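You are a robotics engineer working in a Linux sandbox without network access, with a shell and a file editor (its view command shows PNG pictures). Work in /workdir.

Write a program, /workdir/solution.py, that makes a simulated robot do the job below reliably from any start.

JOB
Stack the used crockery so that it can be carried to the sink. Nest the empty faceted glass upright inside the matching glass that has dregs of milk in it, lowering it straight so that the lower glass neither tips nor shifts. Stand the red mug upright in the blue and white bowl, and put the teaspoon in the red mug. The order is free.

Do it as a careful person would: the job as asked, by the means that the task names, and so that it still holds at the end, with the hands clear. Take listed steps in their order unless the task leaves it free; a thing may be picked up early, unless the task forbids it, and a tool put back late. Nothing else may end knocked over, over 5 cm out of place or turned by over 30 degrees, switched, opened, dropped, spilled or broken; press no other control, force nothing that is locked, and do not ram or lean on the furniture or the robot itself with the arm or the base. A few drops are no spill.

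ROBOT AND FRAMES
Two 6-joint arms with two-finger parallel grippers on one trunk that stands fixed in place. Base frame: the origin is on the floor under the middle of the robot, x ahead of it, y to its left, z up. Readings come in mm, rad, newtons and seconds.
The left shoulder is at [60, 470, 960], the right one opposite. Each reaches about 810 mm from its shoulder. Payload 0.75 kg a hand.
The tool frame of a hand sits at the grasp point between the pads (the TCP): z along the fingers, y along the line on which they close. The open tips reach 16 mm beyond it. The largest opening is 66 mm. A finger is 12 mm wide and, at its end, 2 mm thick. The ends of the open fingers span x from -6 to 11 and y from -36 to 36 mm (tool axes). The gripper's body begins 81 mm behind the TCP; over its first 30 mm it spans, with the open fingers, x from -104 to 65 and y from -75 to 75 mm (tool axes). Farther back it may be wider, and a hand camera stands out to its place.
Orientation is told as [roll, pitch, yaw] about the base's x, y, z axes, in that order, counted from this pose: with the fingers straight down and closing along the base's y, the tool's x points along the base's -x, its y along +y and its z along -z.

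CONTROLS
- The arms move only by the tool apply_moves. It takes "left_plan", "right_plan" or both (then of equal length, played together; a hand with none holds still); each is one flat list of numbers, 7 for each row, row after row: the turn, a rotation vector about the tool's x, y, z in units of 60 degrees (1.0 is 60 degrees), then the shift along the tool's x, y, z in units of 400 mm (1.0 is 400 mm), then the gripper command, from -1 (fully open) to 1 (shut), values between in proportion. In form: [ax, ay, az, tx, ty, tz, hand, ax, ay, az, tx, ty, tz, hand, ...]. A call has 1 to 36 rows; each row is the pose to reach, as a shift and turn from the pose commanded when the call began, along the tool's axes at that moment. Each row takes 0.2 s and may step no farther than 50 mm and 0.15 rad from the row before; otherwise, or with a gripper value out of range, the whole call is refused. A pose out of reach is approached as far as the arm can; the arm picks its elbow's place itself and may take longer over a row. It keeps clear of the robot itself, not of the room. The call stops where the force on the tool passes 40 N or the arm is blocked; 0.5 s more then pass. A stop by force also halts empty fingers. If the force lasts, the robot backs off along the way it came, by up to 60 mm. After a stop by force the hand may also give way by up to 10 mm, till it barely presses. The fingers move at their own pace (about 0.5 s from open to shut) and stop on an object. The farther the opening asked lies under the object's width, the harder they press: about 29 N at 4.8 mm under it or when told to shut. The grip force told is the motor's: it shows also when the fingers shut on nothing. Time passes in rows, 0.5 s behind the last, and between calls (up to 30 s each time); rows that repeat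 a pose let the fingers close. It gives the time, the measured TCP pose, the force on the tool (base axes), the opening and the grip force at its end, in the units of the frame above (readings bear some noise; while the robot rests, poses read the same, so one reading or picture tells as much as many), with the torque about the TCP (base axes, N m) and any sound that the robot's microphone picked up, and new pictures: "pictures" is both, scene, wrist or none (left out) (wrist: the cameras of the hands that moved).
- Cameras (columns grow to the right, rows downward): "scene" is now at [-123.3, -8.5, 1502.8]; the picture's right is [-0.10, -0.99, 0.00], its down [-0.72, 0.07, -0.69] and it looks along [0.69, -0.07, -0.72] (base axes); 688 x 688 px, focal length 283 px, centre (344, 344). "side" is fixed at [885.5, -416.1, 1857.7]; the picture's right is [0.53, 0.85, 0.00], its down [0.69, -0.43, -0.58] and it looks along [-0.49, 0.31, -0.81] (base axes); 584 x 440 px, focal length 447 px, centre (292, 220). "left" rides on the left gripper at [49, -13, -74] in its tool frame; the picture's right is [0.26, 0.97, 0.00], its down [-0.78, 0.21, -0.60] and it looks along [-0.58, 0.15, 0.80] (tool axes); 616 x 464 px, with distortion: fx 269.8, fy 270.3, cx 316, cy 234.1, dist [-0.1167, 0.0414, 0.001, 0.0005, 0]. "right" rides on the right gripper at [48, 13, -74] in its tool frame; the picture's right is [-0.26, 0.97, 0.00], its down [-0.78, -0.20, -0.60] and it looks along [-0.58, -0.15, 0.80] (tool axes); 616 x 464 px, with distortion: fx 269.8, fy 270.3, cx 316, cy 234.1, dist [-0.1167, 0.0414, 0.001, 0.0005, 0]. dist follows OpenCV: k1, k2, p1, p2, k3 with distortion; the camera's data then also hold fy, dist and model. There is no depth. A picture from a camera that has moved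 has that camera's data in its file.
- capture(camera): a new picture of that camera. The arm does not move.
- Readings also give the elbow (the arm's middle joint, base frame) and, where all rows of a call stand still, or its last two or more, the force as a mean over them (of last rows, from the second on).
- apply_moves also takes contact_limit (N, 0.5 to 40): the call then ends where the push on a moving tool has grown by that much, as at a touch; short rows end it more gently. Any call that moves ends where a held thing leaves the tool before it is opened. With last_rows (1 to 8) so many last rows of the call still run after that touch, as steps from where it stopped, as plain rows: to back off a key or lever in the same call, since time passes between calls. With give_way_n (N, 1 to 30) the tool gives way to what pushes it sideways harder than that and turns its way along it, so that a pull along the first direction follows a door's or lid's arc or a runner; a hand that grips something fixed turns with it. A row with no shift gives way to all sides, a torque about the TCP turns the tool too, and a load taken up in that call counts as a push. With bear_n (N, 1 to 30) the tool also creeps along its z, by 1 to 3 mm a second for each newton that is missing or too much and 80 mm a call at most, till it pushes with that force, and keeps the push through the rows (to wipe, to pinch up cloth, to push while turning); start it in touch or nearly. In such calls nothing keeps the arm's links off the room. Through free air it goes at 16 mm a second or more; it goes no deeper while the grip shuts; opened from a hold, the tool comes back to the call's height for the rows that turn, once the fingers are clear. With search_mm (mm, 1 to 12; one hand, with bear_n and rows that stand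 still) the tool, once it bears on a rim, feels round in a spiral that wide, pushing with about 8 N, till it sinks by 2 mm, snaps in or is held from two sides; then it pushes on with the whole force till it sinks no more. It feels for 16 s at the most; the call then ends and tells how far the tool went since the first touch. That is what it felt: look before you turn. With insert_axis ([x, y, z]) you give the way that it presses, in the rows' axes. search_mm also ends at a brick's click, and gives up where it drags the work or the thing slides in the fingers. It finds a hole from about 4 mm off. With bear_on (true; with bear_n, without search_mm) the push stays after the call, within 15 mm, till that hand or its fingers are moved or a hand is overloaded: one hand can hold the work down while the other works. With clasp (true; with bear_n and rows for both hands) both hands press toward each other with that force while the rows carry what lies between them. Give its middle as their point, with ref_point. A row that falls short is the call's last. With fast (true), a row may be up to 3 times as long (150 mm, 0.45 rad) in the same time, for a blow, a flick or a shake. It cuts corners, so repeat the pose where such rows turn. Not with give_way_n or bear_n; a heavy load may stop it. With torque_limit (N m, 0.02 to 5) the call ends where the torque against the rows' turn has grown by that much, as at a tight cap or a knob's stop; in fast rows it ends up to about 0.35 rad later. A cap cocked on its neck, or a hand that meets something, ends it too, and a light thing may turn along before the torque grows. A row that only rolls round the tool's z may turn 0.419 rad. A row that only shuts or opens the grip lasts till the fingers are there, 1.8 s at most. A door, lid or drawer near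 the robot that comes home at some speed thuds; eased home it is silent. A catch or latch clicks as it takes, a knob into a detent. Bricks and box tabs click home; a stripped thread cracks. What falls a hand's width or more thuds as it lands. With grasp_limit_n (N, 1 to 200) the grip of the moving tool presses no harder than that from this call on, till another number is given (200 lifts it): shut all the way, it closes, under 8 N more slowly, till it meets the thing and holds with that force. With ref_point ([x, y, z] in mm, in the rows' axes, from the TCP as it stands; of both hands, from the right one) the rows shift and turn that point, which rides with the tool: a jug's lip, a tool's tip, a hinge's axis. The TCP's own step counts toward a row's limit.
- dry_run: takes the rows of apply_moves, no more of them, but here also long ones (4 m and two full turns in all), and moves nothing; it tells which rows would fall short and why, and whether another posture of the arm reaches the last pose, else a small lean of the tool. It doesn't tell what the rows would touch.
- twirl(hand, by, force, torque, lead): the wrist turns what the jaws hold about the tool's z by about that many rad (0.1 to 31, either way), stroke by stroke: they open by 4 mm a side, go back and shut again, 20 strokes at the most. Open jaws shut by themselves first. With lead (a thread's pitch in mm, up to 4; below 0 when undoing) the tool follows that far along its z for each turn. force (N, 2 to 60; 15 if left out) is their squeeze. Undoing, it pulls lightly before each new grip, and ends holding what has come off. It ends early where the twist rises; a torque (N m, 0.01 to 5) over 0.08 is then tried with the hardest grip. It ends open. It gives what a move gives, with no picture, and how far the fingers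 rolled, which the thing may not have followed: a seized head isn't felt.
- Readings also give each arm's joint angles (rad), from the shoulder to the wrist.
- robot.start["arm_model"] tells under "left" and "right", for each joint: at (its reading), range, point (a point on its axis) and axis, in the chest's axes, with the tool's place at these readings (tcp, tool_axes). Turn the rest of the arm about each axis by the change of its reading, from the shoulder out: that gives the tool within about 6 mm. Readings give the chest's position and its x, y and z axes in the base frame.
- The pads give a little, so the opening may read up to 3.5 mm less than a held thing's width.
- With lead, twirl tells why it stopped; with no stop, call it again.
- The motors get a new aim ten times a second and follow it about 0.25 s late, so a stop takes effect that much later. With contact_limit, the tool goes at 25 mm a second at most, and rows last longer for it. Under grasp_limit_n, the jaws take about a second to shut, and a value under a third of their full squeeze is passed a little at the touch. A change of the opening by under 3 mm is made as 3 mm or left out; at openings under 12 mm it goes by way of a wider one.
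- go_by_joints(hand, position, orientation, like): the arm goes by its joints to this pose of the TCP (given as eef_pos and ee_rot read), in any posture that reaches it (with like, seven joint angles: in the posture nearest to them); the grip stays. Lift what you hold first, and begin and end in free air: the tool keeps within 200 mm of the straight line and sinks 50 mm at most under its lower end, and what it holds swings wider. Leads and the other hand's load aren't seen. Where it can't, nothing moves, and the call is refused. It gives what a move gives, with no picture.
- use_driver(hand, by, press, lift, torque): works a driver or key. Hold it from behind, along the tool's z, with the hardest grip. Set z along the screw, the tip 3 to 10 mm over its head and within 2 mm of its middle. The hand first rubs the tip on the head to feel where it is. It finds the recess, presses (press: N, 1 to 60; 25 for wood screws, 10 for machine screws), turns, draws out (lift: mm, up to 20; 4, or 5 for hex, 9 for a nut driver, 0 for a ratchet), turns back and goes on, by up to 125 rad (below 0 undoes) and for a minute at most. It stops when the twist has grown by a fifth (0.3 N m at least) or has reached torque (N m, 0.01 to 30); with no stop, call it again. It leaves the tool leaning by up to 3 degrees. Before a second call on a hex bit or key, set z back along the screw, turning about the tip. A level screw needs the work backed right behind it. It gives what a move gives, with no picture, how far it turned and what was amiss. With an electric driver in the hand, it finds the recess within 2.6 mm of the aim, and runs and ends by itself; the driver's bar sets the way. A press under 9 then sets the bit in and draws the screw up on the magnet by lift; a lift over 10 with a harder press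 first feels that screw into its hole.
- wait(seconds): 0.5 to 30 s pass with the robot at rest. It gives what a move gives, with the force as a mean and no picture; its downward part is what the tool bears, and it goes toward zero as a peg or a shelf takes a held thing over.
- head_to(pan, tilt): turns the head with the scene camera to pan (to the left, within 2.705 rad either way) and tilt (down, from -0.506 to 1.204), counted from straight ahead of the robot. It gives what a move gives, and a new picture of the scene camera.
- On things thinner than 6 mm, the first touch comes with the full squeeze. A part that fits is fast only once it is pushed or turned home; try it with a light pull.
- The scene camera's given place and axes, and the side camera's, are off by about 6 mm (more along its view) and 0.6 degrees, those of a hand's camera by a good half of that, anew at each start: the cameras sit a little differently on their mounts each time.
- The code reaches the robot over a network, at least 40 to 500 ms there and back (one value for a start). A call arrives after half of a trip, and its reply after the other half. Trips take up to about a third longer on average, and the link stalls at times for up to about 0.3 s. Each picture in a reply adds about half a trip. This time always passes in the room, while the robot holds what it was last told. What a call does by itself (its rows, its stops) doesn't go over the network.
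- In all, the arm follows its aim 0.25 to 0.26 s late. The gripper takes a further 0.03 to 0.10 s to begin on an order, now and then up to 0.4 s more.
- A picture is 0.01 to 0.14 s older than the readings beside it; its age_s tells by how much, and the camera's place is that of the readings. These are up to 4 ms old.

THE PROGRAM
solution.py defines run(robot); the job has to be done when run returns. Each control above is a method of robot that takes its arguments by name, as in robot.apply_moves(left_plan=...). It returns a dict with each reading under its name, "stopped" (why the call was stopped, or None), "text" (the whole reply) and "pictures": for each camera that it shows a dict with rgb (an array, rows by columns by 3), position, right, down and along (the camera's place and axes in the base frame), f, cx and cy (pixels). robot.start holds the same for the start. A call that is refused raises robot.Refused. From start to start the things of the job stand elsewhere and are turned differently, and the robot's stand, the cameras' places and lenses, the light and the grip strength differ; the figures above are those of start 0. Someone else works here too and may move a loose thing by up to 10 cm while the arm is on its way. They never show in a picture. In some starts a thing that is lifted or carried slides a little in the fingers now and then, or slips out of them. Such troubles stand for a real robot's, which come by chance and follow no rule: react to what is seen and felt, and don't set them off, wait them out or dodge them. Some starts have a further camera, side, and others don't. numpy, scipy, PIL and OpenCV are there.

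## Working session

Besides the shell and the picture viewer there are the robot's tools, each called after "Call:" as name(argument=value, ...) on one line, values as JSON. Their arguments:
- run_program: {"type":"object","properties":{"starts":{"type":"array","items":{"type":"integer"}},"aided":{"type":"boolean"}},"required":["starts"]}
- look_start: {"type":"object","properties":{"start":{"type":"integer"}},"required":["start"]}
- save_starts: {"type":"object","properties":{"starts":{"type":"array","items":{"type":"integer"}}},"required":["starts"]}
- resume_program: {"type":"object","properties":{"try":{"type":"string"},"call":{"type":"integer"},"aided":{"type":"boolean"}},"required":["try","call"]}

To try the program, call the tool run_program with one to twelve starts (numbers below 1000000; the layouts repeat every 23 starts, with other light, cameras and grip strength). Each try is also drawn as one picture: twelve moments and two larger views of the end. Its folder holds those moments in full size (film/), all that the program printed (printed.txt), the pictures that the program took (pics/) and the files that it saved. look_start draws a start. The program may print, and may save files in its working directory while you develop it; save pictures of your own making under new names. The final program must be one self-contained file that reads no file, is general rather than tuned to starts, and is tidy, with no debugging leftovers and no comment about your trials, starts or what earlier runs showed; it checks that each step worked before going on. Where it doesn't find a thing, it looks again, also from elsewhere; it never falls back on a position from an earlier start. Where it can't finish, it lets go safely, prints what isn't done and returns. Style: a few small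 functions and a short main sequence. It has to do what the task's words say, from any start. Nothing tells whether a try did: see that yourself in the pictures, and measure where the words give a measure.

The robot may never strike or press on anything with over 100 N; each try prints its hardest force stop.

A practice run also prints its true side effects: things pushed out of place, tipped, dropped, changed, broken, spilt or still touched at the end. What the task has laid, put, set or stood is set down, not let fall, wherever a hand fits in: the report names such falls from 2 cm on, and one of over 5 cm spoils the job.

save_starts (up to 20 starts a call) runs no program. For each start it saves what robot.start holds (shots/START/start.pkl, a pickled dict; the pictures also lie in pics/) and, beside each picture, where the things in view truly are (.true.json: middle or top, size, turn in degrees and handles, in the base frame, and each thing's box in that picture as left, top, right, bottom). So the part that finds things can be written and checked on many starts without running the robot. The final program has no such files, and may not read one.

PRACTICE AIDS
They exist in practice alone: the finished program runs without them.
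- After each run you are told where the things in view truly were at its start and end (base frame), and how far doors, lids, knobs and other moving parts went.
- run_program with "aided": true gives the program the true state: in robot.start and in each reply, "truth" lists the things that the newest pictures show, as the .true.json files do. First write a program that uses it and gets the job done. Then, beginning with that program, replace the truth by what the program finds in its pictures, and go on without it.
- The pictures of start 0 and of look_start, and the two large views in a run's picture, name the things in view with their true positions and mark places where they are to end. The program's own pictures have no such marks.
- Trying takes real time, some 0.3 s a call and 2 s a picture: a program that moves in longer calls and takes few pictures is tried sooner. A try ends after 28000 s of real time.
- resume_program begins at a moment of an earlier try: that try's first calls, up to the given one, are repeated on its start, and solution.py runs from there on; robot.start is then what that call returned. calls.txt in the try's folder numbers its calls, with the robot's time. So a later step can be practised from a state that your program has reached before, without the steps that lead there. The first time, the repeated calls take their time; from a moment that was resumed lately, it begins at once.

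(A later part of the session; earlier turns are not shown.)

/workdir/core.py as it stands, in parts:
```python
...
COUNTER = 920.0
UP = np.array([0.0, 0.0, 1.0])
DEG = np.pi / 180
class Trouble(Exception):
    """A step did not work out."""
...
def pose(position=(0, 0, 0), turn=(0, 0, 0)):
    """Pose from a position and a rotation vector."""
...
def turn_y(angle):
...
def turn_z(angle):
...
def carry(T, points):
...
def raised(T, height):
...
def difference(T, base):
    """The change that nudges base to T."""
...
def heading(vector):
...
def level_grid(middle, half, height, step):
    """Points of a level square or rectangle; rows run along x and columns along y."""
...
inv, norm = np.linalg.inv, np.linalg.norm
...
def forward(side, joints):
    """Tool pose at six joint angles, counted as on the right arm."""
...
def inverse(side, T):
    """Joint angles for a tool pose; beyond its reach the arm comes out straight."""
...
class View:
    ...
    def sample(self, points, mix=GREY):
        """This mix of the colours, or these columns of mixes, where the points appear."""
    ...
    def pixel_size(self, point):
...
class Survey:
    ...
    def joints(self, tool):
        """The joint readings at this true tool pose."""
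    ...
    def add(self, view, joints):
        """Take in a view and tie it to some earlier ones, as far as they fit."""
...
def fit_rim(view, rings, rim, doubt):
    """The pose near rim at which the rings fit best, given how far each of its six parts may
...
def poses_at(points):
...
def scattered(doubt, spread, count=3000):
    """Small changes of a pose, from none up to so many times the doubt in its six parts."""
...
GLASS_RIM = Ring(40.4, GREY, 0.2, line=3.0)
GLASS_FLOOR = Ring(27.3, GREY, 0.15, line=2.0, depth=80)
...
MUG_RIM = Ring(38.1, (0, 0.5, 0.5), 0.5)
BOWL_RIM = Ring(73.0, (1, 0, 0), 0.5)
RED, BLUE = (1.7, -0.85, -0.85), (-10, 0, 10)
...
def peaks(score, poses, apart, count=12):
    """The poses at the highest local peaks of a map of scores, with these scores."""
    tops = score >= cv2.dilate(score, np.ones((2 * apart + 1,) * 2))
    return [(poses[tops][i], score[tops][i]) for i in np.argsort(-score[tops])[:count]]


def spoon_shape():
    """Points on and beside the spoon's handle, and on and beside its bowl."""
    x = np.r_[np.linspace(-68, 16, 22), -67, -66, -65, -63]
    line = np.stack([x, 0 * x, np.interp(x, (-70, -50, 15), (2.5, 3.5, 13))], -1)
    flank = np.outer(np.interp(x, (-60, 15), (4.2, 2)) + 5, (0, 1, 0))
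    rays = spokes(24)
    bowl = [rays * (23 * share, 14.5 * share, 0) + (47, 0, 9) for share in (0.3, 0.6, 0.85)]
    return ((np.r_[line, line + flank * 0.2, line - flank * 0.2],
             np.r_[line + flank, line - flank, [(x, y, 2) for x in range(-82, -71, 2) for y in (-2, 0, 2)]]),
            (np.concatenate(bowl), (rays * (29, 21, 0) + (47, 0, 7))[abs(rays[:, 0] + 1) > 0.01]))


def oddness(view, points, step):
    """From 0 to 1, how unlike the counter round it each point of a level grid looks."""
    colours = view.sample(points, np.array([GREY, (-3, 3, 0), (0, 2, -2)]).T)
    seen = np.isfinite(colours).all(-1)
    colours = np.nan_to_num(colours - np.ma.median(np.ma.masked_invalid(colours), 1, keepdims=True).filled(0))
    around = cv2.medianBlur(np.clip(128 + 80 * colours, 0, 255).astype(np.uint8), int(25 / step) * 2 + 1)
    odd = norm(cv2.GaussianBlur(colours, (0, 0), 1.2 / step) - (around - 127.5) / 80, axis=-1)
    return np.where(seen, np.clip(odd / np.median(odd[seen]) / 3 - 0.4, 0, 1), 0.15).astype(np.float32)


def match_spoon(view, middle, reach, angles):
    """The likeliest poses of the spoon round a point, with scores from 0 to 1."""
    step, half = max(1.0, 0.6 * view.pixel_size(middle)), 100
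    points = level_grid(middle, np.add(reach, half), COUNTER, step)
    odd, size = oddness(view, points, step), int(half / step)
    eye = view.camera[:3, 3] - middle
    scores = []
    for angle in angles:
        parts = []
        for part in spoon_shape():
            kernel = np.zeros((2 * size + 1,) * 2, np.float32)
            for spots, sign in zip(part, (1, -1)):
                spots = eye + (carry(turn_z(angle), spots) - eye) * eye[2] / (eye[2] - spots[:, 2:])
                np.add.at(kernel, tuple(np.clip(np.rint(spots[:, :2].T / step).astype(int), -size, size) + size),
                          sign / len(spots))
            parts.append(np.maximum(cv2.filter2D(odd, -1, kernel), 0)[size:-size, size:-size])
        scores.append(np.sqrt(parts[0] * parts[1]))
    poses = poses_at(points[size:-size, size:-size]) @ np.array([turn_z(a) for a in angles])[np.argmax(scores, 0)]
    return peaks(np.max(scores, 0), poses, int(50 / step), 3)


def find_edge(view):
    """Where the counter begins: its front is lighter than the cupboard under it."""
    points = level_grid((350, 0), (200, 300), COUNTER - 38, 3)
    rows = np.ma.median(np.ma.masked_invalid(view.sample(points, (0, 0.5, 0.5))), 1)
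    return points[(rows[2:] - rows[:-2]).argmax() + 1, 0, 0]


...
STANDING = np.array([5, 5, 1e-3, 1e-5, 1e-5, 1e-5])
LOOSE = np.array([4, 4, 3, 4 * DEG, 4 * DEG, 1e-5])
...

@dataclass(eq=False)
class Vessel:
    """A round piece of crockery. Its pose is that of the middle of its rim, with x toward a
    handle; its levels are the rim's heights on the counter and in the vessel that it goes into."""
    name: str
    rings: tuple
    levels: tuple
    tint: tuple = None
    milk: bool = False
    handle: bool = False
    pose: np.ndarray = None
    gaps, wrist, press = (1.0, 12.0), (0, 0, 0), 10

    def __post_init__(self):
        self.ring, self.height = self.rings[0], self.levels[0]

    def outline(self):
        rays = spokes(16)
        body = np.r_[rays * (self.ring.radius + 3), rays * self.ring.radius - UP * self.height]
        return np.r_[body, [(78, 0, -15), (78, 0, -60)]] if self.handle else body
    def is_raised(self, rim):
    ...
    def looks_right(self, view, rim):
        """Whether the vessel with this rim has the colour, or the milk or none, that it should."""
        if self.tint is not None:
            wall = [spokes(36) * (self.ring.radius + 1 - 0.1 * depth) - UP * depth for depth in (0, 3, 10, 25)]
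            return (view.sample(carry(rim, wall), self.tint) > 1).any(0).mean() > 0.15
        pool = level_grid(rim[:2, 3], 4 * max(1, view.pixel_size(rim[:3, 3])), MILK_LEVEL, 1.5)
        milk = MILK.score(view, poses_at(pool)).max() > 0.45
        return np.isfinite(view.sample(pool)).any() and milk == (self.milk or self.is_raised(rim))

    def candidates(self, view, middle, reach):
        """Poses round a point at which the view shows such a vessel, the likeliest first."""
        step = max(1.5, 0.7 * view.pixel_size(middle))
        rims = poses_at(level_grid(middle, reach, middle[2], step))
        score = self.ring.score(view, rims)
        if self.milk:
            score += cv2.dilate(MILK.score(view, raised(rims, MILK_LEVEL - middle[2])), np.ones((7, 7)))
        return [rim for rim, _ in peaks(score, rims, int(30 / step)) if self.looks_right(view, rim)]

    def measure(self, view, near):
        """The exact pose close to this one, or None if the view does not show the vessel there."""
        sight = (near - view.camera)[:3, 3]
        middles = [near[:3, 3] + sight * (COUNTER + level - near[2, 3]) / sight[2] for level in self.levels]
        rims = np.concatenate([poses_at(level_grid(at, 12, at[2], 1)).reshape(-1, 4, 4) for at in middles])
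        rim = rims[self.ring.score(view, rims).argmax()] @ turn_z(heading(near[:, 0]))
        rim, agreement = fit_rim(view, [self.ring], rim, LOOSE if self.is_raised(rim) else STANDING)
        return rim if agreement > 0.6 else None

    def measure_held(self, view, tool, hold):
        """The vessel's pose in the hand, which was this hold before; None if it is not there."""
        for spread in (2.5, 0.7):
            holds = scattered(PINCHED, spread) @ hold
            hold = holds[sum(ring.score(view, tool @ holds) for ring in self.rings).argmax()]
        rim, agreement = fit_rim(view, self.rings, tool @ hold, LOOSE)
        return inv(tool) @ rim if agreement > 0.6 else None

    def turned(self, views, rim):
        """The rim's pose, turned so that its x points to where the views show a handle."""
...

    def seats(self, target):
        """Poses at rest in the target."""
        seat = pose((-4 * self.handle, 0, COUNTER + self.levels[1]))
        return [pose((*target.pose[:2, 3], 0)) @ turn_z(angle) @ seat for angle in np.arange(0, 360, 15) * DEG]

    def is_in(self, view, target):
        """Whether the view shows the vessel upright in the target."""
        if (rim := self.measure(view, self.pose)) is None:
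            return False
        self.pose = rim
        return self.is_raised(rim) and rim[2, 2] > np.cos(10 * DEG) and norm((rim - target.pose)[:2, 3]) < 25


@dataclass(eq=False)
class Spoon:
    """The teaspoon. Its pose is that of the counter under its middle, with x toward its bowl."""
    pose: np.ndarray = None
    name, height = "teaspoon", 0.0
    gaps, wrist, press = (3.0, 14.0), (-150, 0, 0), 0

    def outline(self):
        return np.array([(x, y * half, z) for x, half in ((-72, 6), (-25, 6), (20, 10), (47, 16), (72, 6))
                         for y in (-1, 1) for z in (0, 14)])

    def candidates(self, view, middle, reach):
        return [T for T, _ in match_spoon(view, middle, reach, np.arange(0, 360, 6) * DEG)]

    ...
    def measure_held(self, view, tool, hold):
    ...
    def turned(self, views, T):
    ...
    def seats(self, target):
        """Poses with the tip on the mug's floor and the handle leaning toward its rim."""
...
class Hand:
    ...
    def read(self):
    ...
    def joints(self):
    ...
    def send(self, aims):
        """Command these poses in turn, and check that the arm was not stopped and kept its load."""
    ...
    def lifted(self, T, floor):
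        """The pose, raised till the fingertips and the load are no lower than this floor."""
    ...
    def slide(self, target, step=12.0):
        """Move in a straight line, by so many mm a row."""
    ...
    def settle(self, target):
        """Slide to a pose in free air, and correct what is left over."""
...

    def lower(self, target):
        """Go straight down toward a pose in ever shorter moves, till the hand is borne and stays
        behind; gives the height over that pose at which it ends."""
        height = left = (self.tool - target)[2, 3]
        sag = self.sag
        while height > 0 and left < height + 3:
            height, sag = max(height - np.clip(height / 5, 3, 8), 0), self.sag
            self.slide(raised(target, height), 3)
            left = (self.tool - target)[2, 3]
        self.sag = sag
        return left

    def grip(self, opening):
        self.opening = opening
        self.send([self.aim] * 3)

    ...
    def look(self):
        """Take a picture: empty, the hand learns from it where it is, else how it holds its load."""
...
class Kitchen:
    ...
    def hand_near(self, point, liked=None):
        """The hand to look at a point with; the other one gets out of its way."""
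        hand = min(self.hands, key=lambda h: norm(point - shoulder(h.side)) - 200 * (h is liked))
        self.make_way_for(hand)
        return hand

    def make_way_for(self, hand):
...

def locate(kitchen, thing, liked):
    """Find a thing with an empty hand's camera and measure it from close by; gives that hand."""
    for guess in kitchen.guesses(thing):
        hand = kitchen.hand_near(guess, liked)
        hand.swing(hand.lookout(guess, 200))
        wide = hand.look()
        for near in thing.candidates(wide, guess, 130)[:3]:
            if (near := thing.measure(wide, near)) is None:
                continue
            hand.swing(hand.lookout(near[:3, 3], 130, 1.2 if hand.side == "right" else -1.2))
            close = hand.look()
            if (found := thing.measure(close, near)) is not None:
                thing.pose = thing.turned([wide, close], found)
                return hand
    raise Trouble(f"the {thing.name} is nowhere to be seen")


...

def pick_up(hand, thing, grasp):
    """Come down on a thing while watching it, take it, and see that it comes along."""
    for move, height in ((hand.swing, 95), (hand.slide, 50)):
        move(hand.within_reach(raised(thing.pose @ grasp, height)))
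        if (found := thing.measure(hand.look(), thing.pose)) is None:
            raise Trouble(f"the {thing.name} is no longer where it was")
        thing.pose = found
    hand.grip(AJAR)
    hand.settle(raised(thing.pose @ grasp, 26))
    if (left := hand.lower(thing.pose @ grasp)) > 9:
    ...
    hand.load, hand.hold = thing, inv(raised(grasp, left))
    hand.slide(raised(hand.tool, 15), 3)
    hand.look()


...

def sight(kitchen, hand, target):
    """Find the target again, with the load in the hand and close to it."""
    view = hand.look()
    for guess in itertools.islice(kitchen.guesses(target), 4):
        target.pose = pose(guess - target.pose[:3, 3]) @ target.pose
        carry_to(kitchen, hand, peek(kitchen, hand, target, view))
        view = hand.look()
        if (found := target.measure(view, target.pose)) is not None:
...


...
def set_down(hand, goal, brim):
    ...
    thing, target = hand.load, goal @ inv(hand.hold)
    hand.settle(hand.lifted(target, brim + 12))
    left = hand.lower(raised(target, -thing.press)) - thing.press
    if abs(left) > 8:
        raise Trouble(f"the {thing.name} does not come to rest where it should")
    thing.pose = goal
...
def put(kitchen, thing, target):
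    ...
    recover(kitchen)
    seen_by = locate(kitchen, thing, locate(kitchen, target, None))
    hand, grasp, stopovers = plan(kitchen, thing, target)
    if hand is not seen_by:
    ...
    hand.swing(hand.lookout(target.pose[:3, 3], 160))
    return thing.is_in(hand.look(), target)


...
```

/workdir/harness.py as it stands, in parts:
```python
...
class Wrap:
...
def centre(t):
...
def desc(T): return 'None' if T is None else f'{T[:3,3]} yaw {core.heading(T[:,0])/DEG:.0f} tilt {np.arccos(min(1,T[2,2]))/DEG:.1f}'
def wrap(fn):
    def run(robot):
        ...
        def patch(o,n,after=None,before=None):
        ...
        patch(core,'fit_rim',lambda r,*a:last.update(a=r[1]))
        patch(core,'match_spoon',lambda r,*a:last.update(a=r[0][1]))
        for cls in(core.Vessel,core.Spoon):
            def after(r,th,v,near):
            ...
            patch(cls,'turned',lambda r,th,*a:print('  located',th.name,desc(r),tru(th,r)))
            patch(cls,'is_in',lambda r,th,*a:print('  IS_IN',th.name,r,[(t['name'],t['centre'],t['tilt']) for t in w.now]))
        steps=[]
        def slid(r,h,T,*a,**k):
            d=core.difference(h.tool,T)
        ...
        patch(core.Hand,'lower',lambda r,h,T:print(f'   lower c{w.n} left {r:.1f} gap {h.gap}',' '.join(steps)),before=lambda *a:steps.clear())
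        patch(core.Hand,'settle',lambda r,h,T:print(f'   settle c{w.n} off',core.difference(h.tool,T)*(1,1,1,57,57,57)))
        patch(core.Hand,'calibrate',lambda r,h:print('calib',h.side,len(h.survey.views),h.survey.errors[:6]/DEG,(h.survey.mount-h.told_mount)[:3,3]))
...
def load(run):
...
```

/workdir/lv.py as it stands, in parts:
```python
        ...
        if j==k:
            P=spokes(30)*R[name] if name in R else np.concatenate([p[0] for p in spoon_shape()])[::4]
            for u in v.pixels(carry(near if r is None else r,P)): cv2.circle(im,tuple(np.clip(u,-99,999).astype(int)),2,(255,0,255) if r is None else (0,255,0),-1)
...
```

View /workdir/v/a.png

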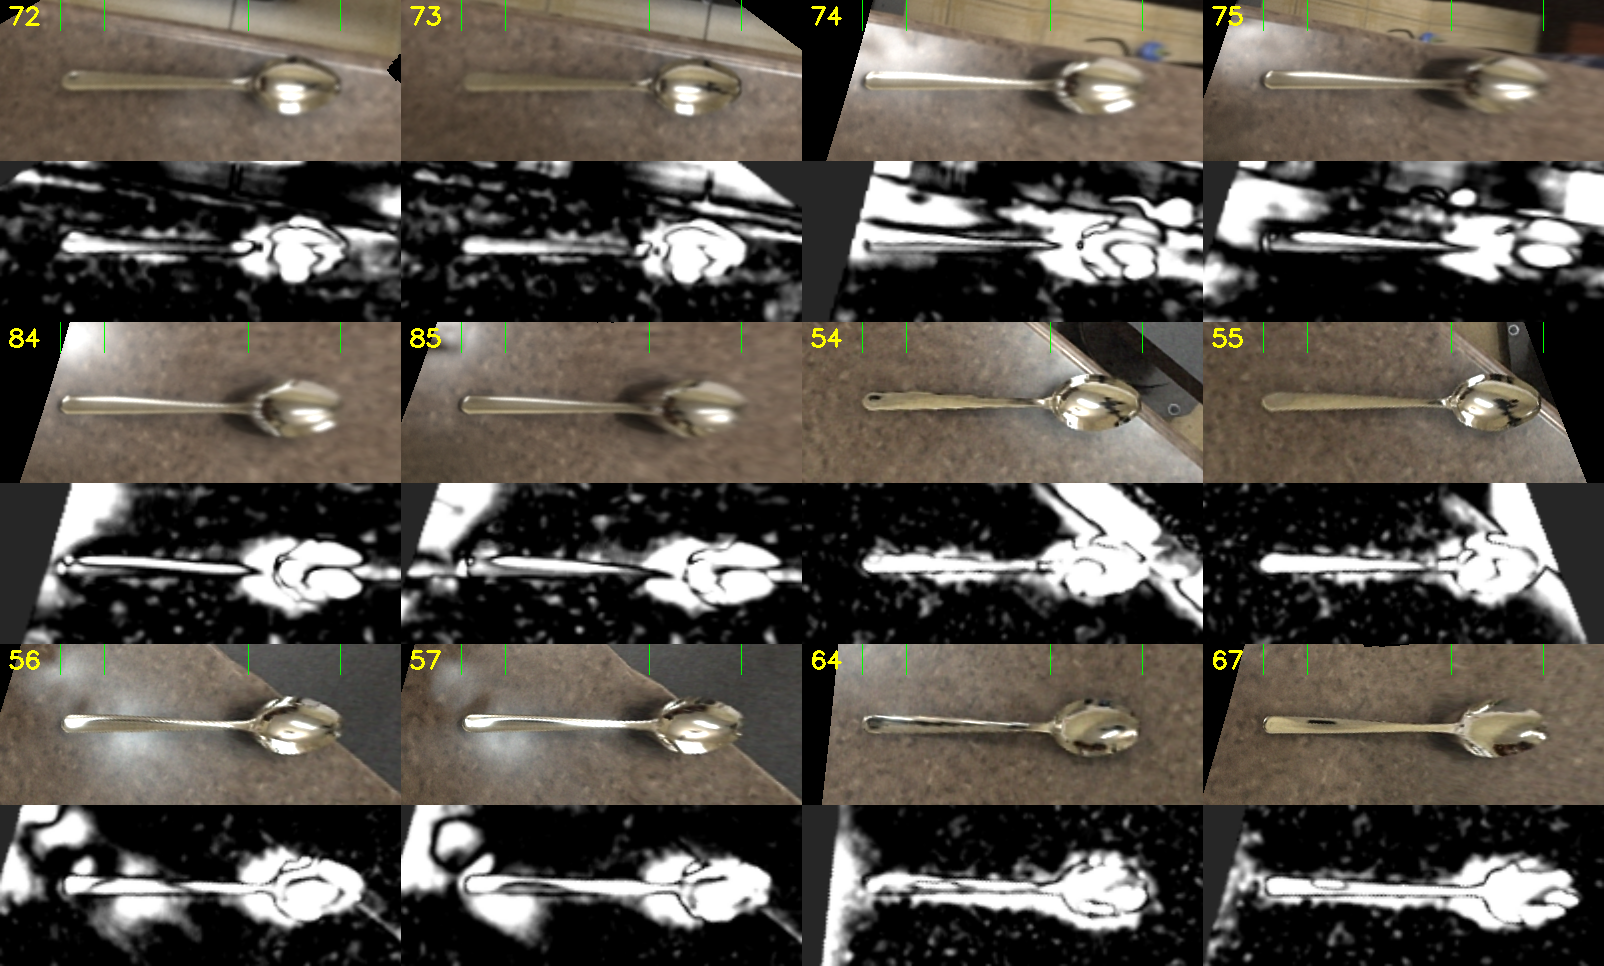

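```bash
cd /workdir && cat > t24.py <<'E'
import sys
from harness import *
from core import *
def contour():
    x=np.r_[-69,-68.3,-66.5,np.linspace(-63,19,14),23]
    half=np.interp(x,(-69,-68.3,-66.5,-63,-50,10,19,23),(0,2,3.6,4.3,4.1,2.2,2.2,3.5))
    turn=np.linspace(2.7,0,14)
    x,half=np.r_[x,47+23*np.cos(turn)],np.r_[half,14.3*np.sin(turn)]
    side=np.stack([x,half,np.interp(x,(-70,-50,15,30,70),(2.5,3.5,13,10,9))],-1)
    along=np.gradient(side[:,:2],axis=0)
    out=np.c_[-along[:,1],along[:,0],0*x]/norm(along,axis=1)[:,None]
    return np.r_[side,side*(1,-1,1)],np.r_[out,out*(1,-1,1)]
def outline_score(view,poses):
    points,out=contour()
    w=max(0.7,view.pixel_size(poses[0,:3,3]))
    a,b=(view.sample(np.einsum('nij,pj->npi',poses[:,:3,:3],points+s*w*out)+poses[:,None,:3,3],np.eye(3)) for s in(-1,1))
    c=np.minimum(norm(a-b,axis=-1)/CL,1)
    return np.nan_to_num(c,nan=0.3).mean(1)
def refine(view,near):
    for spread in (2.5,0.5):
        poses=near@scattered(np.array([4,2,0,0,0,2*DEG]),spread,4000)
        sc=outline_score(view,poses);near=poses[sc.argmax()]
    return near,sc.max()
for CL in (0.25,0.5):
  for run in sys.argv[1:]:
    V=load(run)
    for n,name,k,near,r in V.calls:
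        if name=='teaspoon' and n=='measure':
            v=V[k];t=[t for t in v.truth if t['name']=='teaspoon']
            if not t: continue
            t=t[0];T=pose(np.r_[t['centre'][:2],920])@turn_z(t['yaw']*DEG)
            t0=time.time();m,sc=refine(v,near if r is None else r)
            d=inv(T)@m
            neg=[refine(v,T@pose((0,y,0)))[1] for y in (-40,40)]+[refine(v,T@turn_z(np.pi))[1]]
            print(CL,run,k,'h',round(v.camera[2,3]-920),'new',d[:2,3],round(heading(d[:,0])/DEG,1),round(sc,2),'neg',[round(float(x),2) for x in neg],round(time.time()-t0,1))
E
python t24.py 010_start4 010_start1
```

```text
0.25 010_start4 72 h 266 new [0.2 1.4] 0.8 0.93 neg [0.64, 0.4, 0.7] 0.9
0.25 010_start4 73 h 245 new [0.3 2. ] 1.1 0.91 neg [0.61, 0.37, 0.67] 0.8
0.25 010_start4 74 h 152 new [1.5 1.9] 1.3 0.87 neg [0.53, 0.38, 0.64] 0.8
0.25 010_start4 75 h 109 new [-3.1  1.1] 1.2 0.88 neg [0.6, 0.37, 0.65] 0.8
0.25 010_start4 82 h 260 new [90.4 11.9] -168.5 0.6 neg [0.59, 0.42, 0.73] 0.8
0.25 010_start4 82 h 260 new [-1.   2.2] 1.1 0.93 neg [0.59, 0.42, 0.73] 0.8
0.25 010_start4 83 h 242 new [-1.4  2.3] 0.9 0.91 neg [0.56, 0.4, 0.71] 0.8
0.25 010_start4 84 h 152 new [-2.   2.5] 0.8 0.91 neg [0.5, 0.38, 0.69] 0.8
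0.25 010_start4 85 h 108 new [-3.3  2.1] 0.6 0.9 neg [0.41, 0.38, 0.68] 0.8
0.25 010_start1 54 h 267 new [-0.6  0.1] 0.1 0.99 neg [0.64, 0.46, 0.81] 0.8
0.25 010_start1 55 h 243 new [-1.2  0. ] -0.1 1.0 neg [0.6, 0.5, 0.77] 0.8
0.25 010_start1 56 h 167 new [-0.3  0.7] 0.3 0.95 neg [0.42, 0.43, 0.69] 0.8
0.25 010_start1 57 h 124 new [-0.2 -0. ] 0.4 0.94 neg [0.49, 0.46, 0.73] 0.7
0.25 010_start1 64 h 267 new [-0.8  0.7] 1.4 1.0 neg [0.45, 0.59, 0.8] 0.8
0.25 010_start1 65 h 240 new [0.2 1. ] 1.4 0.97 neg [0.49, 0.52, 0.77] 0.7
0.25 010_start1 66 h 158 new [-0.1  0.9] 0.9 0.98 neg [0.47, 0.48, 0.73] 0.8
0.25 010_start1 67 h 114 new [0.9 1.6] 1.0 0.92 neg [0.44, 0.52, 0.68] 0.8
0.5 010_start4 72 h 266 new [-0.1  1.4] 1.4 0.76 neg [0.44, 0.22, 0.5] 0.8
0.5 010_start4 73 h 245 new [0.2 2.2] 1.1 0.71 neg [0.4, 0.2, 0.44] 0.8
0.5 010_start4 74 h 152 new [0.5 1.4] 2.0 0.7 neg [0.4, 0.22, 0.49] 0.8
0.5 010_start4 75 h 109 new [0.3 1.4] 1.1 0.74 neg [0.46, 0.21, 0.53] 0.8
0.5 010_start4 82 h 260 new [91.7  3.4] -178.5 0.48 neg [0.43, 0.26, 0.54] 0.8
0.5 010_start4 82 h 260 new [-0.5  2.9] 0.4 0.76 neg [0.43, 0.26, 0.54] 0.8
0.5 010_start4 83 h 242 new [-0.6  2.6] 1.0 0.67 neg [0.4, 0.25, 0.49] 0.7
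0.5 010_start4 84 h 152 new [-0.7  2.4] 0.7 0.83 neg [0.33, 0.21, 0.54] 0.8
0.5 010_start4 85 h 108 new [-3.5  2.2] 0.6 0.76 neg [0.28, 0.24, 0.54] 0.8
0.5 010_start1 54 h 267 new [-0.5  0.1] 0.0 0.93 neg [0.5, 0.32, 0.65] 0.8
0.5 010_start1 55 h 243 new [-1.4  0. ] 0.0 0.95 neg [0.36, 0.27, 0.61] 0.8
0.5 010_start1 56 h 167 new [-0.3  0.7] 0.3 0.83 neg [0.25, 0.28, 0.53] 0.8
0.5 010_start1 57 h 124 new [ 0.4 -0.2] 1.0 0.84 neg [0.29, 0.3, 0.58] 0.8
0.5 010_start1 64 h 267 new [-0.8  0.8] 1.3 0.9 neg [0.28, 0.36, 0.65] 0.8
0.5 010_start1 65 h 240 new [-0.  1.] 1.1 0.91 neg [0.27, 0.33, 0.62] 0.8
0.5 010_start1 66 h 158 new [0.1 1. ] 0.9 0.89 neg [0.26, 0.3, 0.54] 0.9
0.5 010_start1 67 h 114 new [0.7 1.6] 1.2 0.84 neg [0.28, 0.28, 0.51] 0.8
```

```bash
cd /workdir && python - <<'E'
p='src/c_find.py';s=open(p).read()
a=s.index('def spoon_shape');b=s.index('def oddness')
s=s[:a]+'''def spoon_edges():
    """Points on the outlines of the spoon's handle and of its bowl, each with its way outward."""
    x, turn = np.r_[-69, -68.3, -66.5, np.linspace(-63, 19, 13)], np.linspace(2.7, 0, 16)
    half = np.interp(x, (-69, -68.3, -66.5, -63, -50, 10), (0, 2, 3.6, 4.3, 4.1, 2.2))
    x, half = np.array([x, 47 + 23 * np.cos(turn)]), np.array([half, 14.3 * np.sin(turn)])
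    points = np.stack([x, half, np.interp(x, (-70, -50, 15, 30, 70), (2.5, 3.5, 13, 10, 9))], -1)
    out = np.cross(UP, np.gradient(points, axis=1))
    out /= norm(out, axis=-1, keepdims=True)
    return [np.concatenate([part, part * (1, -1, 1)], 1) for part in (points, out)]


def spoon_sharpness(view, poses):
    """How much of the outlines of the handle and of the bowl shows, for each pose of the spoon."""
    points, out = spoon_edges()
    width = max(0.7, view.pixel_size(poses[0, :3, 3]))
    inside, outside = (view.sample((points + side * width * out) @ poses[:, None, :3, :3].swapaxes(2, 3)
                                   + poses[:, None, None, :3, 3], np.eye(3)) for side in (-1, 1))
    return np.nan_to_num(np.minimum(norm(outside - inside, axis=-1) / 0.3, 1), nan=0.5).mean(-1)


'''+s[b:]
a=s.index('def match_spoon');b=s.index('def find_edge')
s=s[:a]+'''def match_spoon(view, middle, reach):
    """Poses round a point at which something like a handle and a bowl lies, the likeliest first."""
    step, half = max(1.5, 0.6 * view.pixel_size(middle)), 100
    points = level_grid(middle, np.add(reach, half), COUNTER, step)
    odd, size, eye = oddness(view, points, step), int(half / step), view.camera[:3, 3] - middle
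    turns, scores = np.array([turn_z(angle * DEG) for angle in range(0, 360, 5)]), []
    for turn in turns:
        score = 1
        for edge, out, depths in zip(*spoon_edges(), ((-2.5, -2), (-9, -5, -2))):
            kernel = np.zeros((2 * size + 1,) * 2, np.float32)
            for offset, weight in [(depth, 1 / len(depths)) for depth in depths] + [(5, -0.5), (7, -0.5)]:
                spots = eye + (carry(turn, edge + offset * out) - eye) * eye[2] / (eye[2] - edge[:, 2:])
                np.add.at(kernel, tuple(np.clip(np.rint(spots[:, :2].T / step).astype(int), -size, size) + size), weight)
            score = score * np.maximum(cv2.filter2D(odd, -1, kernel), 0)[size:-size, size:-size]
        scores.append(score)
    return peaks(np.max(scores, 0), poses_at(points[size:-size, size:-size]) @ turns[np.argmax(scores, 0)], int(40 / step))


'''+s[b:]
s=s.replace('''    """The poses at the highest local peaks of a map of scores, with these scores."""
    tops = score >= cv2.dilate(score, np.ones((2 * apart + 1,) * 2))
    return [(poses[tops][i], score[tops][i]) for i in np.argsort(-score[tops])[:count]]''','''    """The poses at the highest local peaks of a map of scores."""
    tops = score >= cv2.dilate(score, np.ones((2 * apart + 1,) * 2))
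    return list(poses[tops][np.argsort(-score[tops])[:count]])''')
open(p,'w').write(s)

p='src/d_things.py';s=open(p).read()
s=s.replace("gaps, wrist, press = (1.0, 12.0), (0, 0, 0), 10","gaps, wrist, depth, leeway = (1.0, 12.0), (0, 0, 0), 11, (-8, 14)")
s=s.replace("gaps, wrist, press = (3.0, 14.0), (-150, 0, 0), 0","gaps, wrist, depth, leeway = (3.0, 14.0), (-150, 0, 0), 3, (-8, 30)")
s=s.replace("for rim, _ in peaks(","for rim in peaks(")
s=s.replace('''            return (view.sample(carry(rim, wall), self.tint) > 1).any(0).mean() > 0.15
''','''            return (view.sample(carry(rim, wall), self.tint) > 1).any(0).mean() > 0.15 or self.ring.score(view, rim) > 0.9
''')
a=s.index('    def measure(self, view, near):');b=s.index('    def measure_held(')
s=s[:a]+'''    def measure(self, view, near):
        """The exact pose close to this one, or None if the view does not show the vessel there."""
        for level in sorted(self.levels, key=lambda level: abs(COUNTER + level - near[2, 3])):
            if (rim := self.measure_at(view, near, level)) is not None:
                return rim
        return None

    def measure_at(self, view, near, level):
        sight, loose = (near - view.camera)[:3, 3], level > self.height
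        middles = [near[:3, 3] + sight * (COUNTER + level + rise - near[2, 3]) / sight[2]
                   for rise in ((0, 4, 8) if loose else (0,))]
        rims = np.concatenate([poses_at(level_grid(at, 12, at[2], 1)).reshape(-1, 4, 4) for at in middles])
        rim = rims[self.ring.score(view, rims).argmax()] @ turn_z(heading(near[:, 0]))
        rim, agreement = fit_rim(view, [self.ring], rim, LOOSE if loose else STANDING)
        return rim if agreement > 0.6 and self.is_raised(rim) == loose else None

'''+s[b:]
a=s.index('    def is_in(self, view, target):');b=s.index('@dataclass(eq=False)\nclass Spoon')
s=s[:a]+'''    def is_in(self, view, target):
        """Whether the view shows the vessel upright in the target."""
        rim = self.measure_at(view, self.seats(target)[0], self.levels[1])
        if rim is None or rim[2, 2] < np.cos(9 * DEG):
            return False
        self.pose = self.turned([view], rim)
        return True


'''+s[b:]
a=s.index('    def candidates(self, view, middle, reach):\n        return [T for');b=s.index('    def measure_held(self, view, tool, hold):\n        return hold')
s=s[:a]+'''    def candidates(self, view, middle, reach):
        return match_spoon(view, middle, reach)

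    def measure(self, view, near):
        for spread in (2.5, 0.5):
            poses = near @ scattered((4, 2, 0, 0, 0, 2 * DEG), spread)
            near = poses[spoon_sharpness(view, poses).sum(1).argmax()]
        return near if spoon_sharpness(view, near[None]).min() > 0.66 else None

'''+s[b:]
a=s.index('    def seats(self, target):\n        """Poses with the tip')
s=s[:a]+'''    def seats(self, target):
        """Steep poses with the tip on the mug's floor, as far from its middle as the fingers are."""
        return [pose(target.pose[:3, 3]) @ turn_z(angle * DEG) @ pose((52 * np.cos(pitch * DEG), 0, -86))
                @ turn_y(pitch * DEG) @ pose((-70, 0, -9)) for pitch in (75, 66) for angle in range(0, 360, 15)]

    def is_in(self, view, target):
        """Whether the view shows a handle that runs up the mug's white wall."""
        turns = np.array([target.pose @ turn_z(angle * DEG) for angle in range(0, 360, 2)])
        points = [[carry(T, [(radius, aside, 0) for radius in range(25, 37, 2)]) for T in turns] for aside in (0, 7, -7)]
        on, left, right = view.sample(points)
        self.strength = np.nan_to_num(np.maximum(np.minimum(left, right) - on, on - np.maximum(left, right))).clip(0, 0.4).mean(1).max()
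        return self.strength > 0.15
'''
open(p,'w').write(s)

p='src/e_hand.py';s=open(p).read()
a=s.index('    def lower(self');b=s.index('    def grip(self')
s=s[:a]+'''    def lower(self, target):
        """Go straight down toward a pose in ever shorter moves, till the hand is borne and stays
        behind; gives the height over that pose at which it ends."""
        self.slide(raised(self.tool, -6), 3)
        lag = self.joints - inverse(self.side, self.aim)
        height = left = (self.tool - target)[2, 3]
        while height > 0 and left < height + 3.5:
            heights = np.linspace(height, height := max(height - np.clip(height / 5, 3, 8), 0), 3)
            self.send([forward(self.side, self.survey.joints(raised(target, h)) - lag) for h in heights[[1, 2, 2]]])
            left = (self.tool - target)[2, 3]
        return left

'''+s[b:]
open(p,'w').write(s)

p='src/g_job.py';s=open(p).read()
s=s.replace('''    left = hand.lower(raised(target, -thing.press)) - thing.press
    if abs(left) > 8:
''','''    if not thing.leeway[0] < hand.lower(raised(target, -thing.depth)) - thing.depth < thing.leeway[1]:
''')
s=s.replace("hand.settle(raised(thing.pose @ grasp, 26))","hand.settle(raised(thing.pose @ grasp, 30))")
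s=s.replace("hand.settle(hand.lifted(target, brim + 12))","hand.settle(hand.lifted(target, brim + 16))")
s=s.replace('''measure it from close by; gives that hand."""''','''measure it from close by; gives that hand and its view."""''')
s=s.replace('''                return hand
    raise''','''                return hand, close
    raise''')
s=s.replace('''    seen_by = locate(kitchen, thing, locate(kitchen, target, None))
''','''    seen_by, view = locate(kitchen, target, None)
    if thing.is_in(view, target):
        return True
    seen_by, _ = locate(kitchen, thing, seen_by)
''')
s=s.replace('''    return thing.is_in(hand.look(), target)
''','''    view = hand.look()
    return refind(view, target) and thing.is_in(view, target)
''')
s=s.replace('''def locate(''','''def refind(view, thing):
    """Whether the view shows a thing close to where it was, and if so, take its exact pose."""
    if (found := thing.measure(view, thing.pose)) is not None:
        thing.pose = found
    return found is not None


def locate(''')
s=s.replace('''        if (found := thing.measure(hand.look(), thing.pose)) is None:
            raise Trouble(f"the {thing.name} is no longer where it was")
        thing.pose = found
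''','''        if not refind(hand.look(), thing):
            raise Trouble(f"the {thing.name} is no longer where it was")
''')
s=s.replace('''        view = hand.look()
        if (found := target.measure(view, target.pose)) is not None:
            target.pose = found
            return
''','''        if refind(view := hand.look(), target):
            return
''')
s=s.replace('''    hand.slide(raised(hand.tool, 15), 3)
    hand.look()
''','''    hand.slide(raised(hand.tool, 15), 3)
    return hand.look()
''')
s=s.replace('''def sight(kitchen, hand, target):
    """Find the target again, with the load in the hand and close to it."""
    view = hand.look()
''','''def sight(kitchen, hand, target, view):
    """Find the target again, with the load in the hand and close to it."""
''')
s=s.replace('''    pick_up(hand, thing, grasp)
    if''','''    view = pick_up(hand, thing, grasp)
    if''').replace("    sight(kitchen, hand, target)\n","    sight(kitchen, hand, target, view)\n")
open(p,'w').write(s)

p='harness.py';s=open(p).read()
s=s.replace("        patch(core,'match_spoon',lambda r,*a:last.update(a=r[0][1]))\n","        patch(core,'spoon_sharpness',lambda r,*a:last.update(a=r[0].min()))\n")
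s=s.replace("print('  IS_IN',th.name,r,[(t['name'],t['centre'],t['tilt']) for t in w.now])","print(f'  IS_IN v{a[0].k}',th.name,r,round(float(getattr(th,'strength',last.get('a',0))),2),desc(th.pose),r and [(t['name'][:5],*map(int,t['centre']),t['tilt']) for t in w.now])")
a=s.index("        def slid(");b=s.index("        patch(core.Hand,'settle'")
s=s[:a]+'''        low={}
        def sent(r,h,aims):
            if 'T' in low:
                d=core.difference(h.tool,low['T']);steps.append(f'{(h.aim-low["T"])[2,3]:.0f}:{d[2]:.1f}/{h.reply[h.side+"_contact_force"][2]:.0f}');low['d']=d
        patch(core.Hand,'send',sent)
        def lowered(r,h,T): print(f'   lower c{w.n} left {r:.1f} gap {h.gap} off',low['d'][:2],' '.join(steps[:1]+['..']+steps[1:][-6:]));low.clear()
        patch(core.Hand,'lower',lowered,before=lambda h,T:(steps.clear(),low.update(T=T)))
'''+s[b:]
s=s.replace("patch(core.Hand,'settle',lambda r,h,T:print(f'   settle c{w.n} off',core.difference(h.tool,T)*(1,1,1,57,57,57)))","patch(core.Hand,'settle',lambda r,h,T:core.norm(core.difference(h.tool,T)*(1,1,.5,80,80,40))>2 and print(f'   settle c{w.n} off',core.difference(h.tool,T)*(1,1,1,57,57,57)))")
open(p,'w').write(s)
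E
./build.sh; sed -i 's/np.concatenate(\[p\[0\] for p in spoon_shape()\])\[::4\]/spoon_edges()[0].reshape(-1,3)[::2]/' lv.py; cat t13.py; cat > t25.py <<'E'
import sys
from harness import *
from core import *
sp=Spoon();mug=Vessel("red mug", (MUG_RIM,), (95, 109), tint=RED, handle=True)
bowl = Vessel("bowl", (BOWL_RIM,), (68,), tint=BLUE);glass = Vessel("empty glass", (GLASS_RIM, GLASS_FLOOR), (90, 117));milk=Vessel("glass with milk", (GLASS_RIM,), (90,), milk=True)
for run in sys.argv[1:]:
    V=load(run)
    for k in range(len(V)):
        v=V[k]
        if v.gap<20: continue
        for t in v.truth:
            c=centre(t);ray=carry(inv(v.tool),c)
            if norm(ray[:2])>70 or ray[2]>300: continue
            if t['name']=='teaspoon' and t['tilt']<10:
                T=pose(np.r_[t['centre'][:2],920])@turn_z(t['yaw']*DEG);t0=time.time()
                cs=sp.candidates(v,T[:3,3]+(20,20,0),130)[:3];t1=time.time()-t0;line=''
                for q in cs:
                    m=sp.measure(v,q);d=inv(T)@(q if m is None else m)
                    line+=f' | {d[:2,3]} {heading(d[:,0])/DEG:.0f} {"X" if m is None else spoon_sharpness(v,m[None])[0]*100}'
                print(run,k,'spoon',line,round(t1,1))
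            if t['name']=='mug':
                mug.pose=mug.measure(v,pose(c))
                if mug.pose is not None: print(run,k,'mug',mug.pose[:3,3]-c,'spoon in',sp.is_in(v,mug),round(sp.strength,2),[t['tilt'] for t in v.truth if t['name']=='teaspoon'])
            if t['name']=='cereal bowl':
                cs=bowl.candidates(v,c+(20,20,0),130);bowl.pose=bowl.measure(v,cs[0]) if cs else None
                print(run,k,'bowl',len(cs),None if bowl.pose is None else (bowl.pose[:3,3]-c,mug.is_in(v,bowl)))
            if t['name']=='faceted glass' and t['centre'][1]<-280 and t['centre'][2]<970:
                cs=milk.candidates(v,c+(20,20,0),130);milk.pose=milk.measure(v,pose(c))
                print(run,k,'milk',len(cs),None if milk.pose is None else (milk.pose[:3,3]-c,glass.is_in(v,milk)),[t['centre'][2] for t in v.truth if t['name']=='faceted glass'])
E
python t25.py 010_start4 010_start1
```

```text
from harness import *
from core import *
from t12 import truth
import time
K=dict(bowl=Vessel('bowl',BOWL_RIM,68,tint=BLUE),mug=Vessel('mug',MUG_RIM,95,tint=RED,handle=True),milk=Vessel('m',GLASS_RIM,90,milk=True),glass=Vessel('g',GLASS_RIM,90))
for s in range(int(sys.argv[1]),int(sys.argv[2])):
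    d=pickle.load(open(f'shots/{s}/start.pkl','rb'));v=View(d['pictures']['scene']);T=truth(s);t0=time.time()
    P=level_grid((320,0),(180,300),COUNTER-38,3);prof=np.nanmedian(v.sample(P,(0,.5,.5)),axis=1);edge=P[(prof[2:]-prof[:-2]).argmax()+1,0,0]
    out=[]
    for n,k in K.items():
        c=list(k.candidates(v,np.array([edge+170,0,920+k.height]),(160,600)))
        rank=[i for i,(r,_) in enumerate(c) if norm(r[:2,3]-centre(T[n])[:2])<45]
        out.append(f'{n} {rank[:1]} '+'/'.join(f'{x:.2f}' for _,x in c[:2]))
        if n=='mug' and rank:
            r,x=k.turn_to_handle(v,c[rank[0]][0]);out[-1]+=f' h{(heading(r[:,0])/DEG-T[n]["yaw"]+180)%360-180:.0f}({x:.2f})'
    c=match_spoon(v,np.array([edge+130,0,920]),(130,500),np.arange(0,360,6)*DEG)
    out.append('spoon '+' '.join(f'{x:.2f}'+(f'*{(heading(r[:,0])/DEG-T["spoon"]["yaw"]+180)%360-180:.0f}' if norm(r[:2,3]-T['spoon']['centre'][:2])<40 else f'({r[0,3]-edge:.0f},{r[1,3]:.0f})') for r,x in c))
    print(s,' | '.join(out),round(time.time()-t0,1))
010_start4 0 bowl 1 (array([5.8, 9.9, 0. ]), False)
010_start4 1 bowl 1 (array([6.1, 9. , 0. ]), False)
010_start4 2 bowl 0 None
010_start4 4 milk 1 (array([-0.5, -1.1,  0. ]), False) [965.0, 965.0]
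010_start4 5 milk 1 (array([-0.9,  0.5,  0. ]), False) [965.0, 965.0]
010_start4 6 milk 1 (array([-0.4, -0.1,  0. ]), False) [965.0, 965.0]
010_start4 7 milk 1 (array([ 0.3,  1.6, -0. ]), False) [965.0, 965.0]
010_start4 16 milk 1 (array([-0.5,  0.3,  0. ]), False) [965.0, 965.0]
010_start4 17 milk 1 (array([ 1.2,  1.4, -0. ]), False) [965.0, 965.0]
010_start4 26 milk 1 (array([-0.1,  0.2,  0. ]), False) [965.0, 965.0]
010_start4 27 milk 1 (array([ 1.3,  1.2, -0. ]), False) [965.0, 965.0]
010_start4 36 milk 1 (array([-1.1, -0.7, -0. ]), True) [998.0, 965.0]
010_start4 37 milk 1 (array([-1.6, -0.4, -0. ]), True) [998.0, 965.0]
010_start4 38 milk 1 (array([-1.4, -0.6, -0. ]), True) [998.0, 965.0]
010_start4 39 milk 1 (array([ 0.1,  0.5, -0. ]), True) [998.0, 965.0]
010_start4 40 milk 1 (array([-1.4, -0. , -0. ]), True) [998.0, 965.0]
010_start4 41 milk 1 (array([-1.3, -0.1, -0. ]), True) [998.0, 965.0]
010_start4 42 mug [-0.3  0.2  0.5] spoon in True 0.17 [0]
010_start4 45 milk 1 (array([-1. ,  1.1, -0. ]), True) [998.0, 965.0]
010_start4 46 milk 1 (array([-1.9,  0.2, -0. ]), True) [998.0, 965.0]
010_start4 47 milk 1 (array([-2. , -0.4, -0. ]), True) [998.0, 965.0]
010_start4 52 milk 1 (array([ 1.4,  3.1, -0. ]), True) [992.0, 965.0]
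010_start4 53 bowl 1 (array([-3.1,  1.8,  0. ]), False)
010_start4 54 bowl 1 (array([-1.4,  1.8,  0. ]), False)
010_start4 55 mug [1.6 0.9 0.5] spoon in True 0.31 [0]
010_start4 56 mug [ 2.8 -0.6  0.5] spoon in True 0.31 [0]
010_start4 57 mug [ 2.9 -0.2  0.5] spoon in False 0.12 [0]
010_start4 58 mug [ 3.6 -0.8  0.5] spoon in False 0.11 [0]
010_start4 59 bowl 1 (array([-0.2,  0.2,  0. ]), False)
010_start4 60 bowl 1 (array([-0.6,  1.3,  0. ]), False)
010_start4 61 mug [ 2.9 -0.4  0.5] spoon in True 0.33 [0]
010_start4 62 mug [ 2.9 -0.6  0.5] spoon in True 0.29 [0]
010_start4 63 mug [ 3.8 -0.4  0.5] spoon in False 0.11 [0]
010_start4 64 mug [ 2.8 -0.4  0.5] spoon in False 0.12 [0]
010_start4 69 mug [-1.5  1.2  1. ] spoon in False 0.11 [0]
010_start4 69 bowl 1 (array([-0.7,  1.2,  0. ]), True)
010_start4 70 mug [-2.6  1.4  3. ] spoon in True 0.16 [0]
010_start4 70 bowl 1 (array([-1.2,  1. ,  0. ]), True)
010_start4 71 mug [-1.2  1.6  0.6] spoon in False 0.11 [0]
010_start4 71 bowl 0 None
010_start4 72 spoon  | [0.4 1.4] 1 [98.4 78.9] | [ 92.1 -15.8] 154 X | [-57.2  -3. ] 9 X 0.6
010_start4 73 spoon  | [-0.1  2.1] 1 [88.  84.7] | [ 66.5 -36.5] -146 X | [  7.2 -83.9] -141 X 0.7
010_start4 74 spoon  | [1.5 2. ] 1 [88.2 78.7] | [-56.2 -57.5] 104 X | [  8.4 -53.3] 9 X 0.6
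010_start4 75 spoon  | [-2.6  0.9] 0 [94.5 70.4] | [ 98.2 -25.5] 14 X | [-97.2  -0.2] 109 X 0.6
010_start4 80 mug [-3.4  1.9  5.1] spoon in True 0.17 [0]
010_start4 80 bowl 1 (array([-1.2,  1.3,  0. ]), True)
010_start4 81 mug [-2.   1.8  0.7] spoon in False 0.11 [0]
010_start4 81 bowl 1 (array([-1. ,  2.8,  0. ]), True)
010_start4 82 spoon  | [0.2 2.8] 0 [97.9 83.6] | [95.9  9.2] -169 X | [-45.3 -68.3] -39 X 0.6
010_start4 83 spoon  | [-1.3  2.4] 1 [91.3 81.7] | [ 28.1 -64. ] -154 X | [95.9  7.7] -174 X 0.6
010_start4 84 spoon  | [0.5 2.5] 1 [100.   73.4] | [102.    3.3] -179 X | [-76.6   6.2] -69 X 0.6
010_start4 85 spoon  | [-1.8  2.1] 1 [99.4 71.1] | [-91.4  -9.1] -69 X | [111.    1.9] -174 X 0.7
010_start4 90 mug [-2.3  2.7  2.8] spoon in True 0.4 [68]
010_start4 90 bowl 1 (array([-2. ,  0.9,  0. ]), True)
010_start1 0 bowl 0 None
010_start1 1 bowl 1 (array([6.1, 8.4, 0. ]), False)
010_start1 2 bowl 1 (array([-0.4,  2.7,  0. ]), False)
010_start1 6 milk 1 (array([ 0.6, -1.6, -0. ]), False) [965.0, 965.0]
010_start1 7 milk 1 (array([ 1.7, -0.8,  0. ]), False) [965.0, 965.0]
010_start1 12 milk 1 (array([ 0.1, -1.8, -0. ]), False) [965.0, 965.0]
010_start1 13 milk 1 (array([ 0.3,  0.2, -0. ]), False) [965.0, 965.0]
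010_start1 20 milk 1 (array([-0.2, -1.6, -0. ]), False) [965.0, 965.0]
010_start1 21 milk 1 (array([-0.5, -0. , -0. ]), False) [965.0, 965.0]
010_start1 30 milk 1 None [995.0, 965.0]
010_start1 31 bowl 1 (array([-0.9,  1.3,  0. ]), False)
010_start1 32 bowl 1 (array([ 0.5, -1.7,  0. ]), False)
010_start1 36 milk 1 (array([-2. , -1.5, -0. ]), True) [995.0, 965.0]
010_start1 42 bowl 1 (array([-1.8,  1.2,  0. ]), False)
010_start1 43 mug [-0.1  0.   0.5] spoon in True 0.17 [0]
010_start1 44 mug [-0.2  0.2  0.5] spoon in True 0.16 [0]
010_start1 45 mug [-0.5  0.   0.5] spoon in False 0.12 [0]
010_start1 46 mug [-0.8  0.5  0.5] spoon in True 0.16 [0]
010_start1 51 mug [-2.6 -1.6  0.8] spoon in False 0.11 [0]
010_start1 51 bowl 1 (array([-1.2,  0.1,  0. ]), True)
010_start1 52 mug [-3.4 -0.6  2.1] spoon in True 0.25 [0]
010_start1 52 bowl 1 (array([-1.3,  0.5,  0. ]), True)
010_start1 53 mug [-3.1 -1.1  0.2] spoon in False 0.14 [0]
010_start1 53 bowl 1 (array([-1.5,  0.6,  0. ]), True)
010_start1 54 spoon  | [-1.5 -0.6] 0 [98.7 98.5] | [ 70.3 -10.7] 35 [71.5 70.6] | [-116.3  -61.4] 179 X 0.6
010_start1 55 spoon  | [-1.9 -0.1] 0 [100. 100.] | [ 65.5 -26.1] -111 X | [-120.6  -91.8] -126 X 0.6
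010_start1 56 spoon  | [-0.6  0.4] -0 [91.7 93.4] | [85.1 26.7] -144 [70.9 66.9] | [-77.6 -37.7] 49 X 0.6
010_start1 57 spoon  | [-0.2 -0. ] 0 [96.  87.7] | [ -31.4 -116.1] 104 X | [87.3  9. ] -166 X 0.7
010_start1 62 mug [-3.   0.2  2.4] spoon in True 0.18 [0]
010_start1 62 bowl 1 (array([-1.4,  0.1,  0. ]), True)
010_start1 63 mug [-3.   0.3  0.5] spoon in False 0.14 [0]
010_start1 63 bowl 0 None
010_start1 64 spoon  | [-1.5  0.9] 2 [98.8 94.7] | [141.5  32.5] -79 X | [ 64.2 187.3] 171 X 0.7
010_start1 65 spoon  | [-0.5  1. ] 1 [100.   91.5] | [ 68.4 184. ] -16 [85.5 77.2] | [103.2 -11.5] 166 X 0.6
010_start1 66 spoon  | [-0.5  0.9] 1 [99.6 93.1] | [129.  29.] -79 [71.  77.8] | [ 96.  -14.1] 156 X 0.6
010_start1 67 spoon  | [0.6 1.4] 1 [100.   80.9] | [135.8  36.1] -89 X | [85.7 14.7] -164 X 0.6
010_start1 72 mug [-2.7  0.2  1.8] spoon in True 0.28 [75]
010_start1 72 bowl 1 (array([-1.3,  0.2,  0. ]), True)
```

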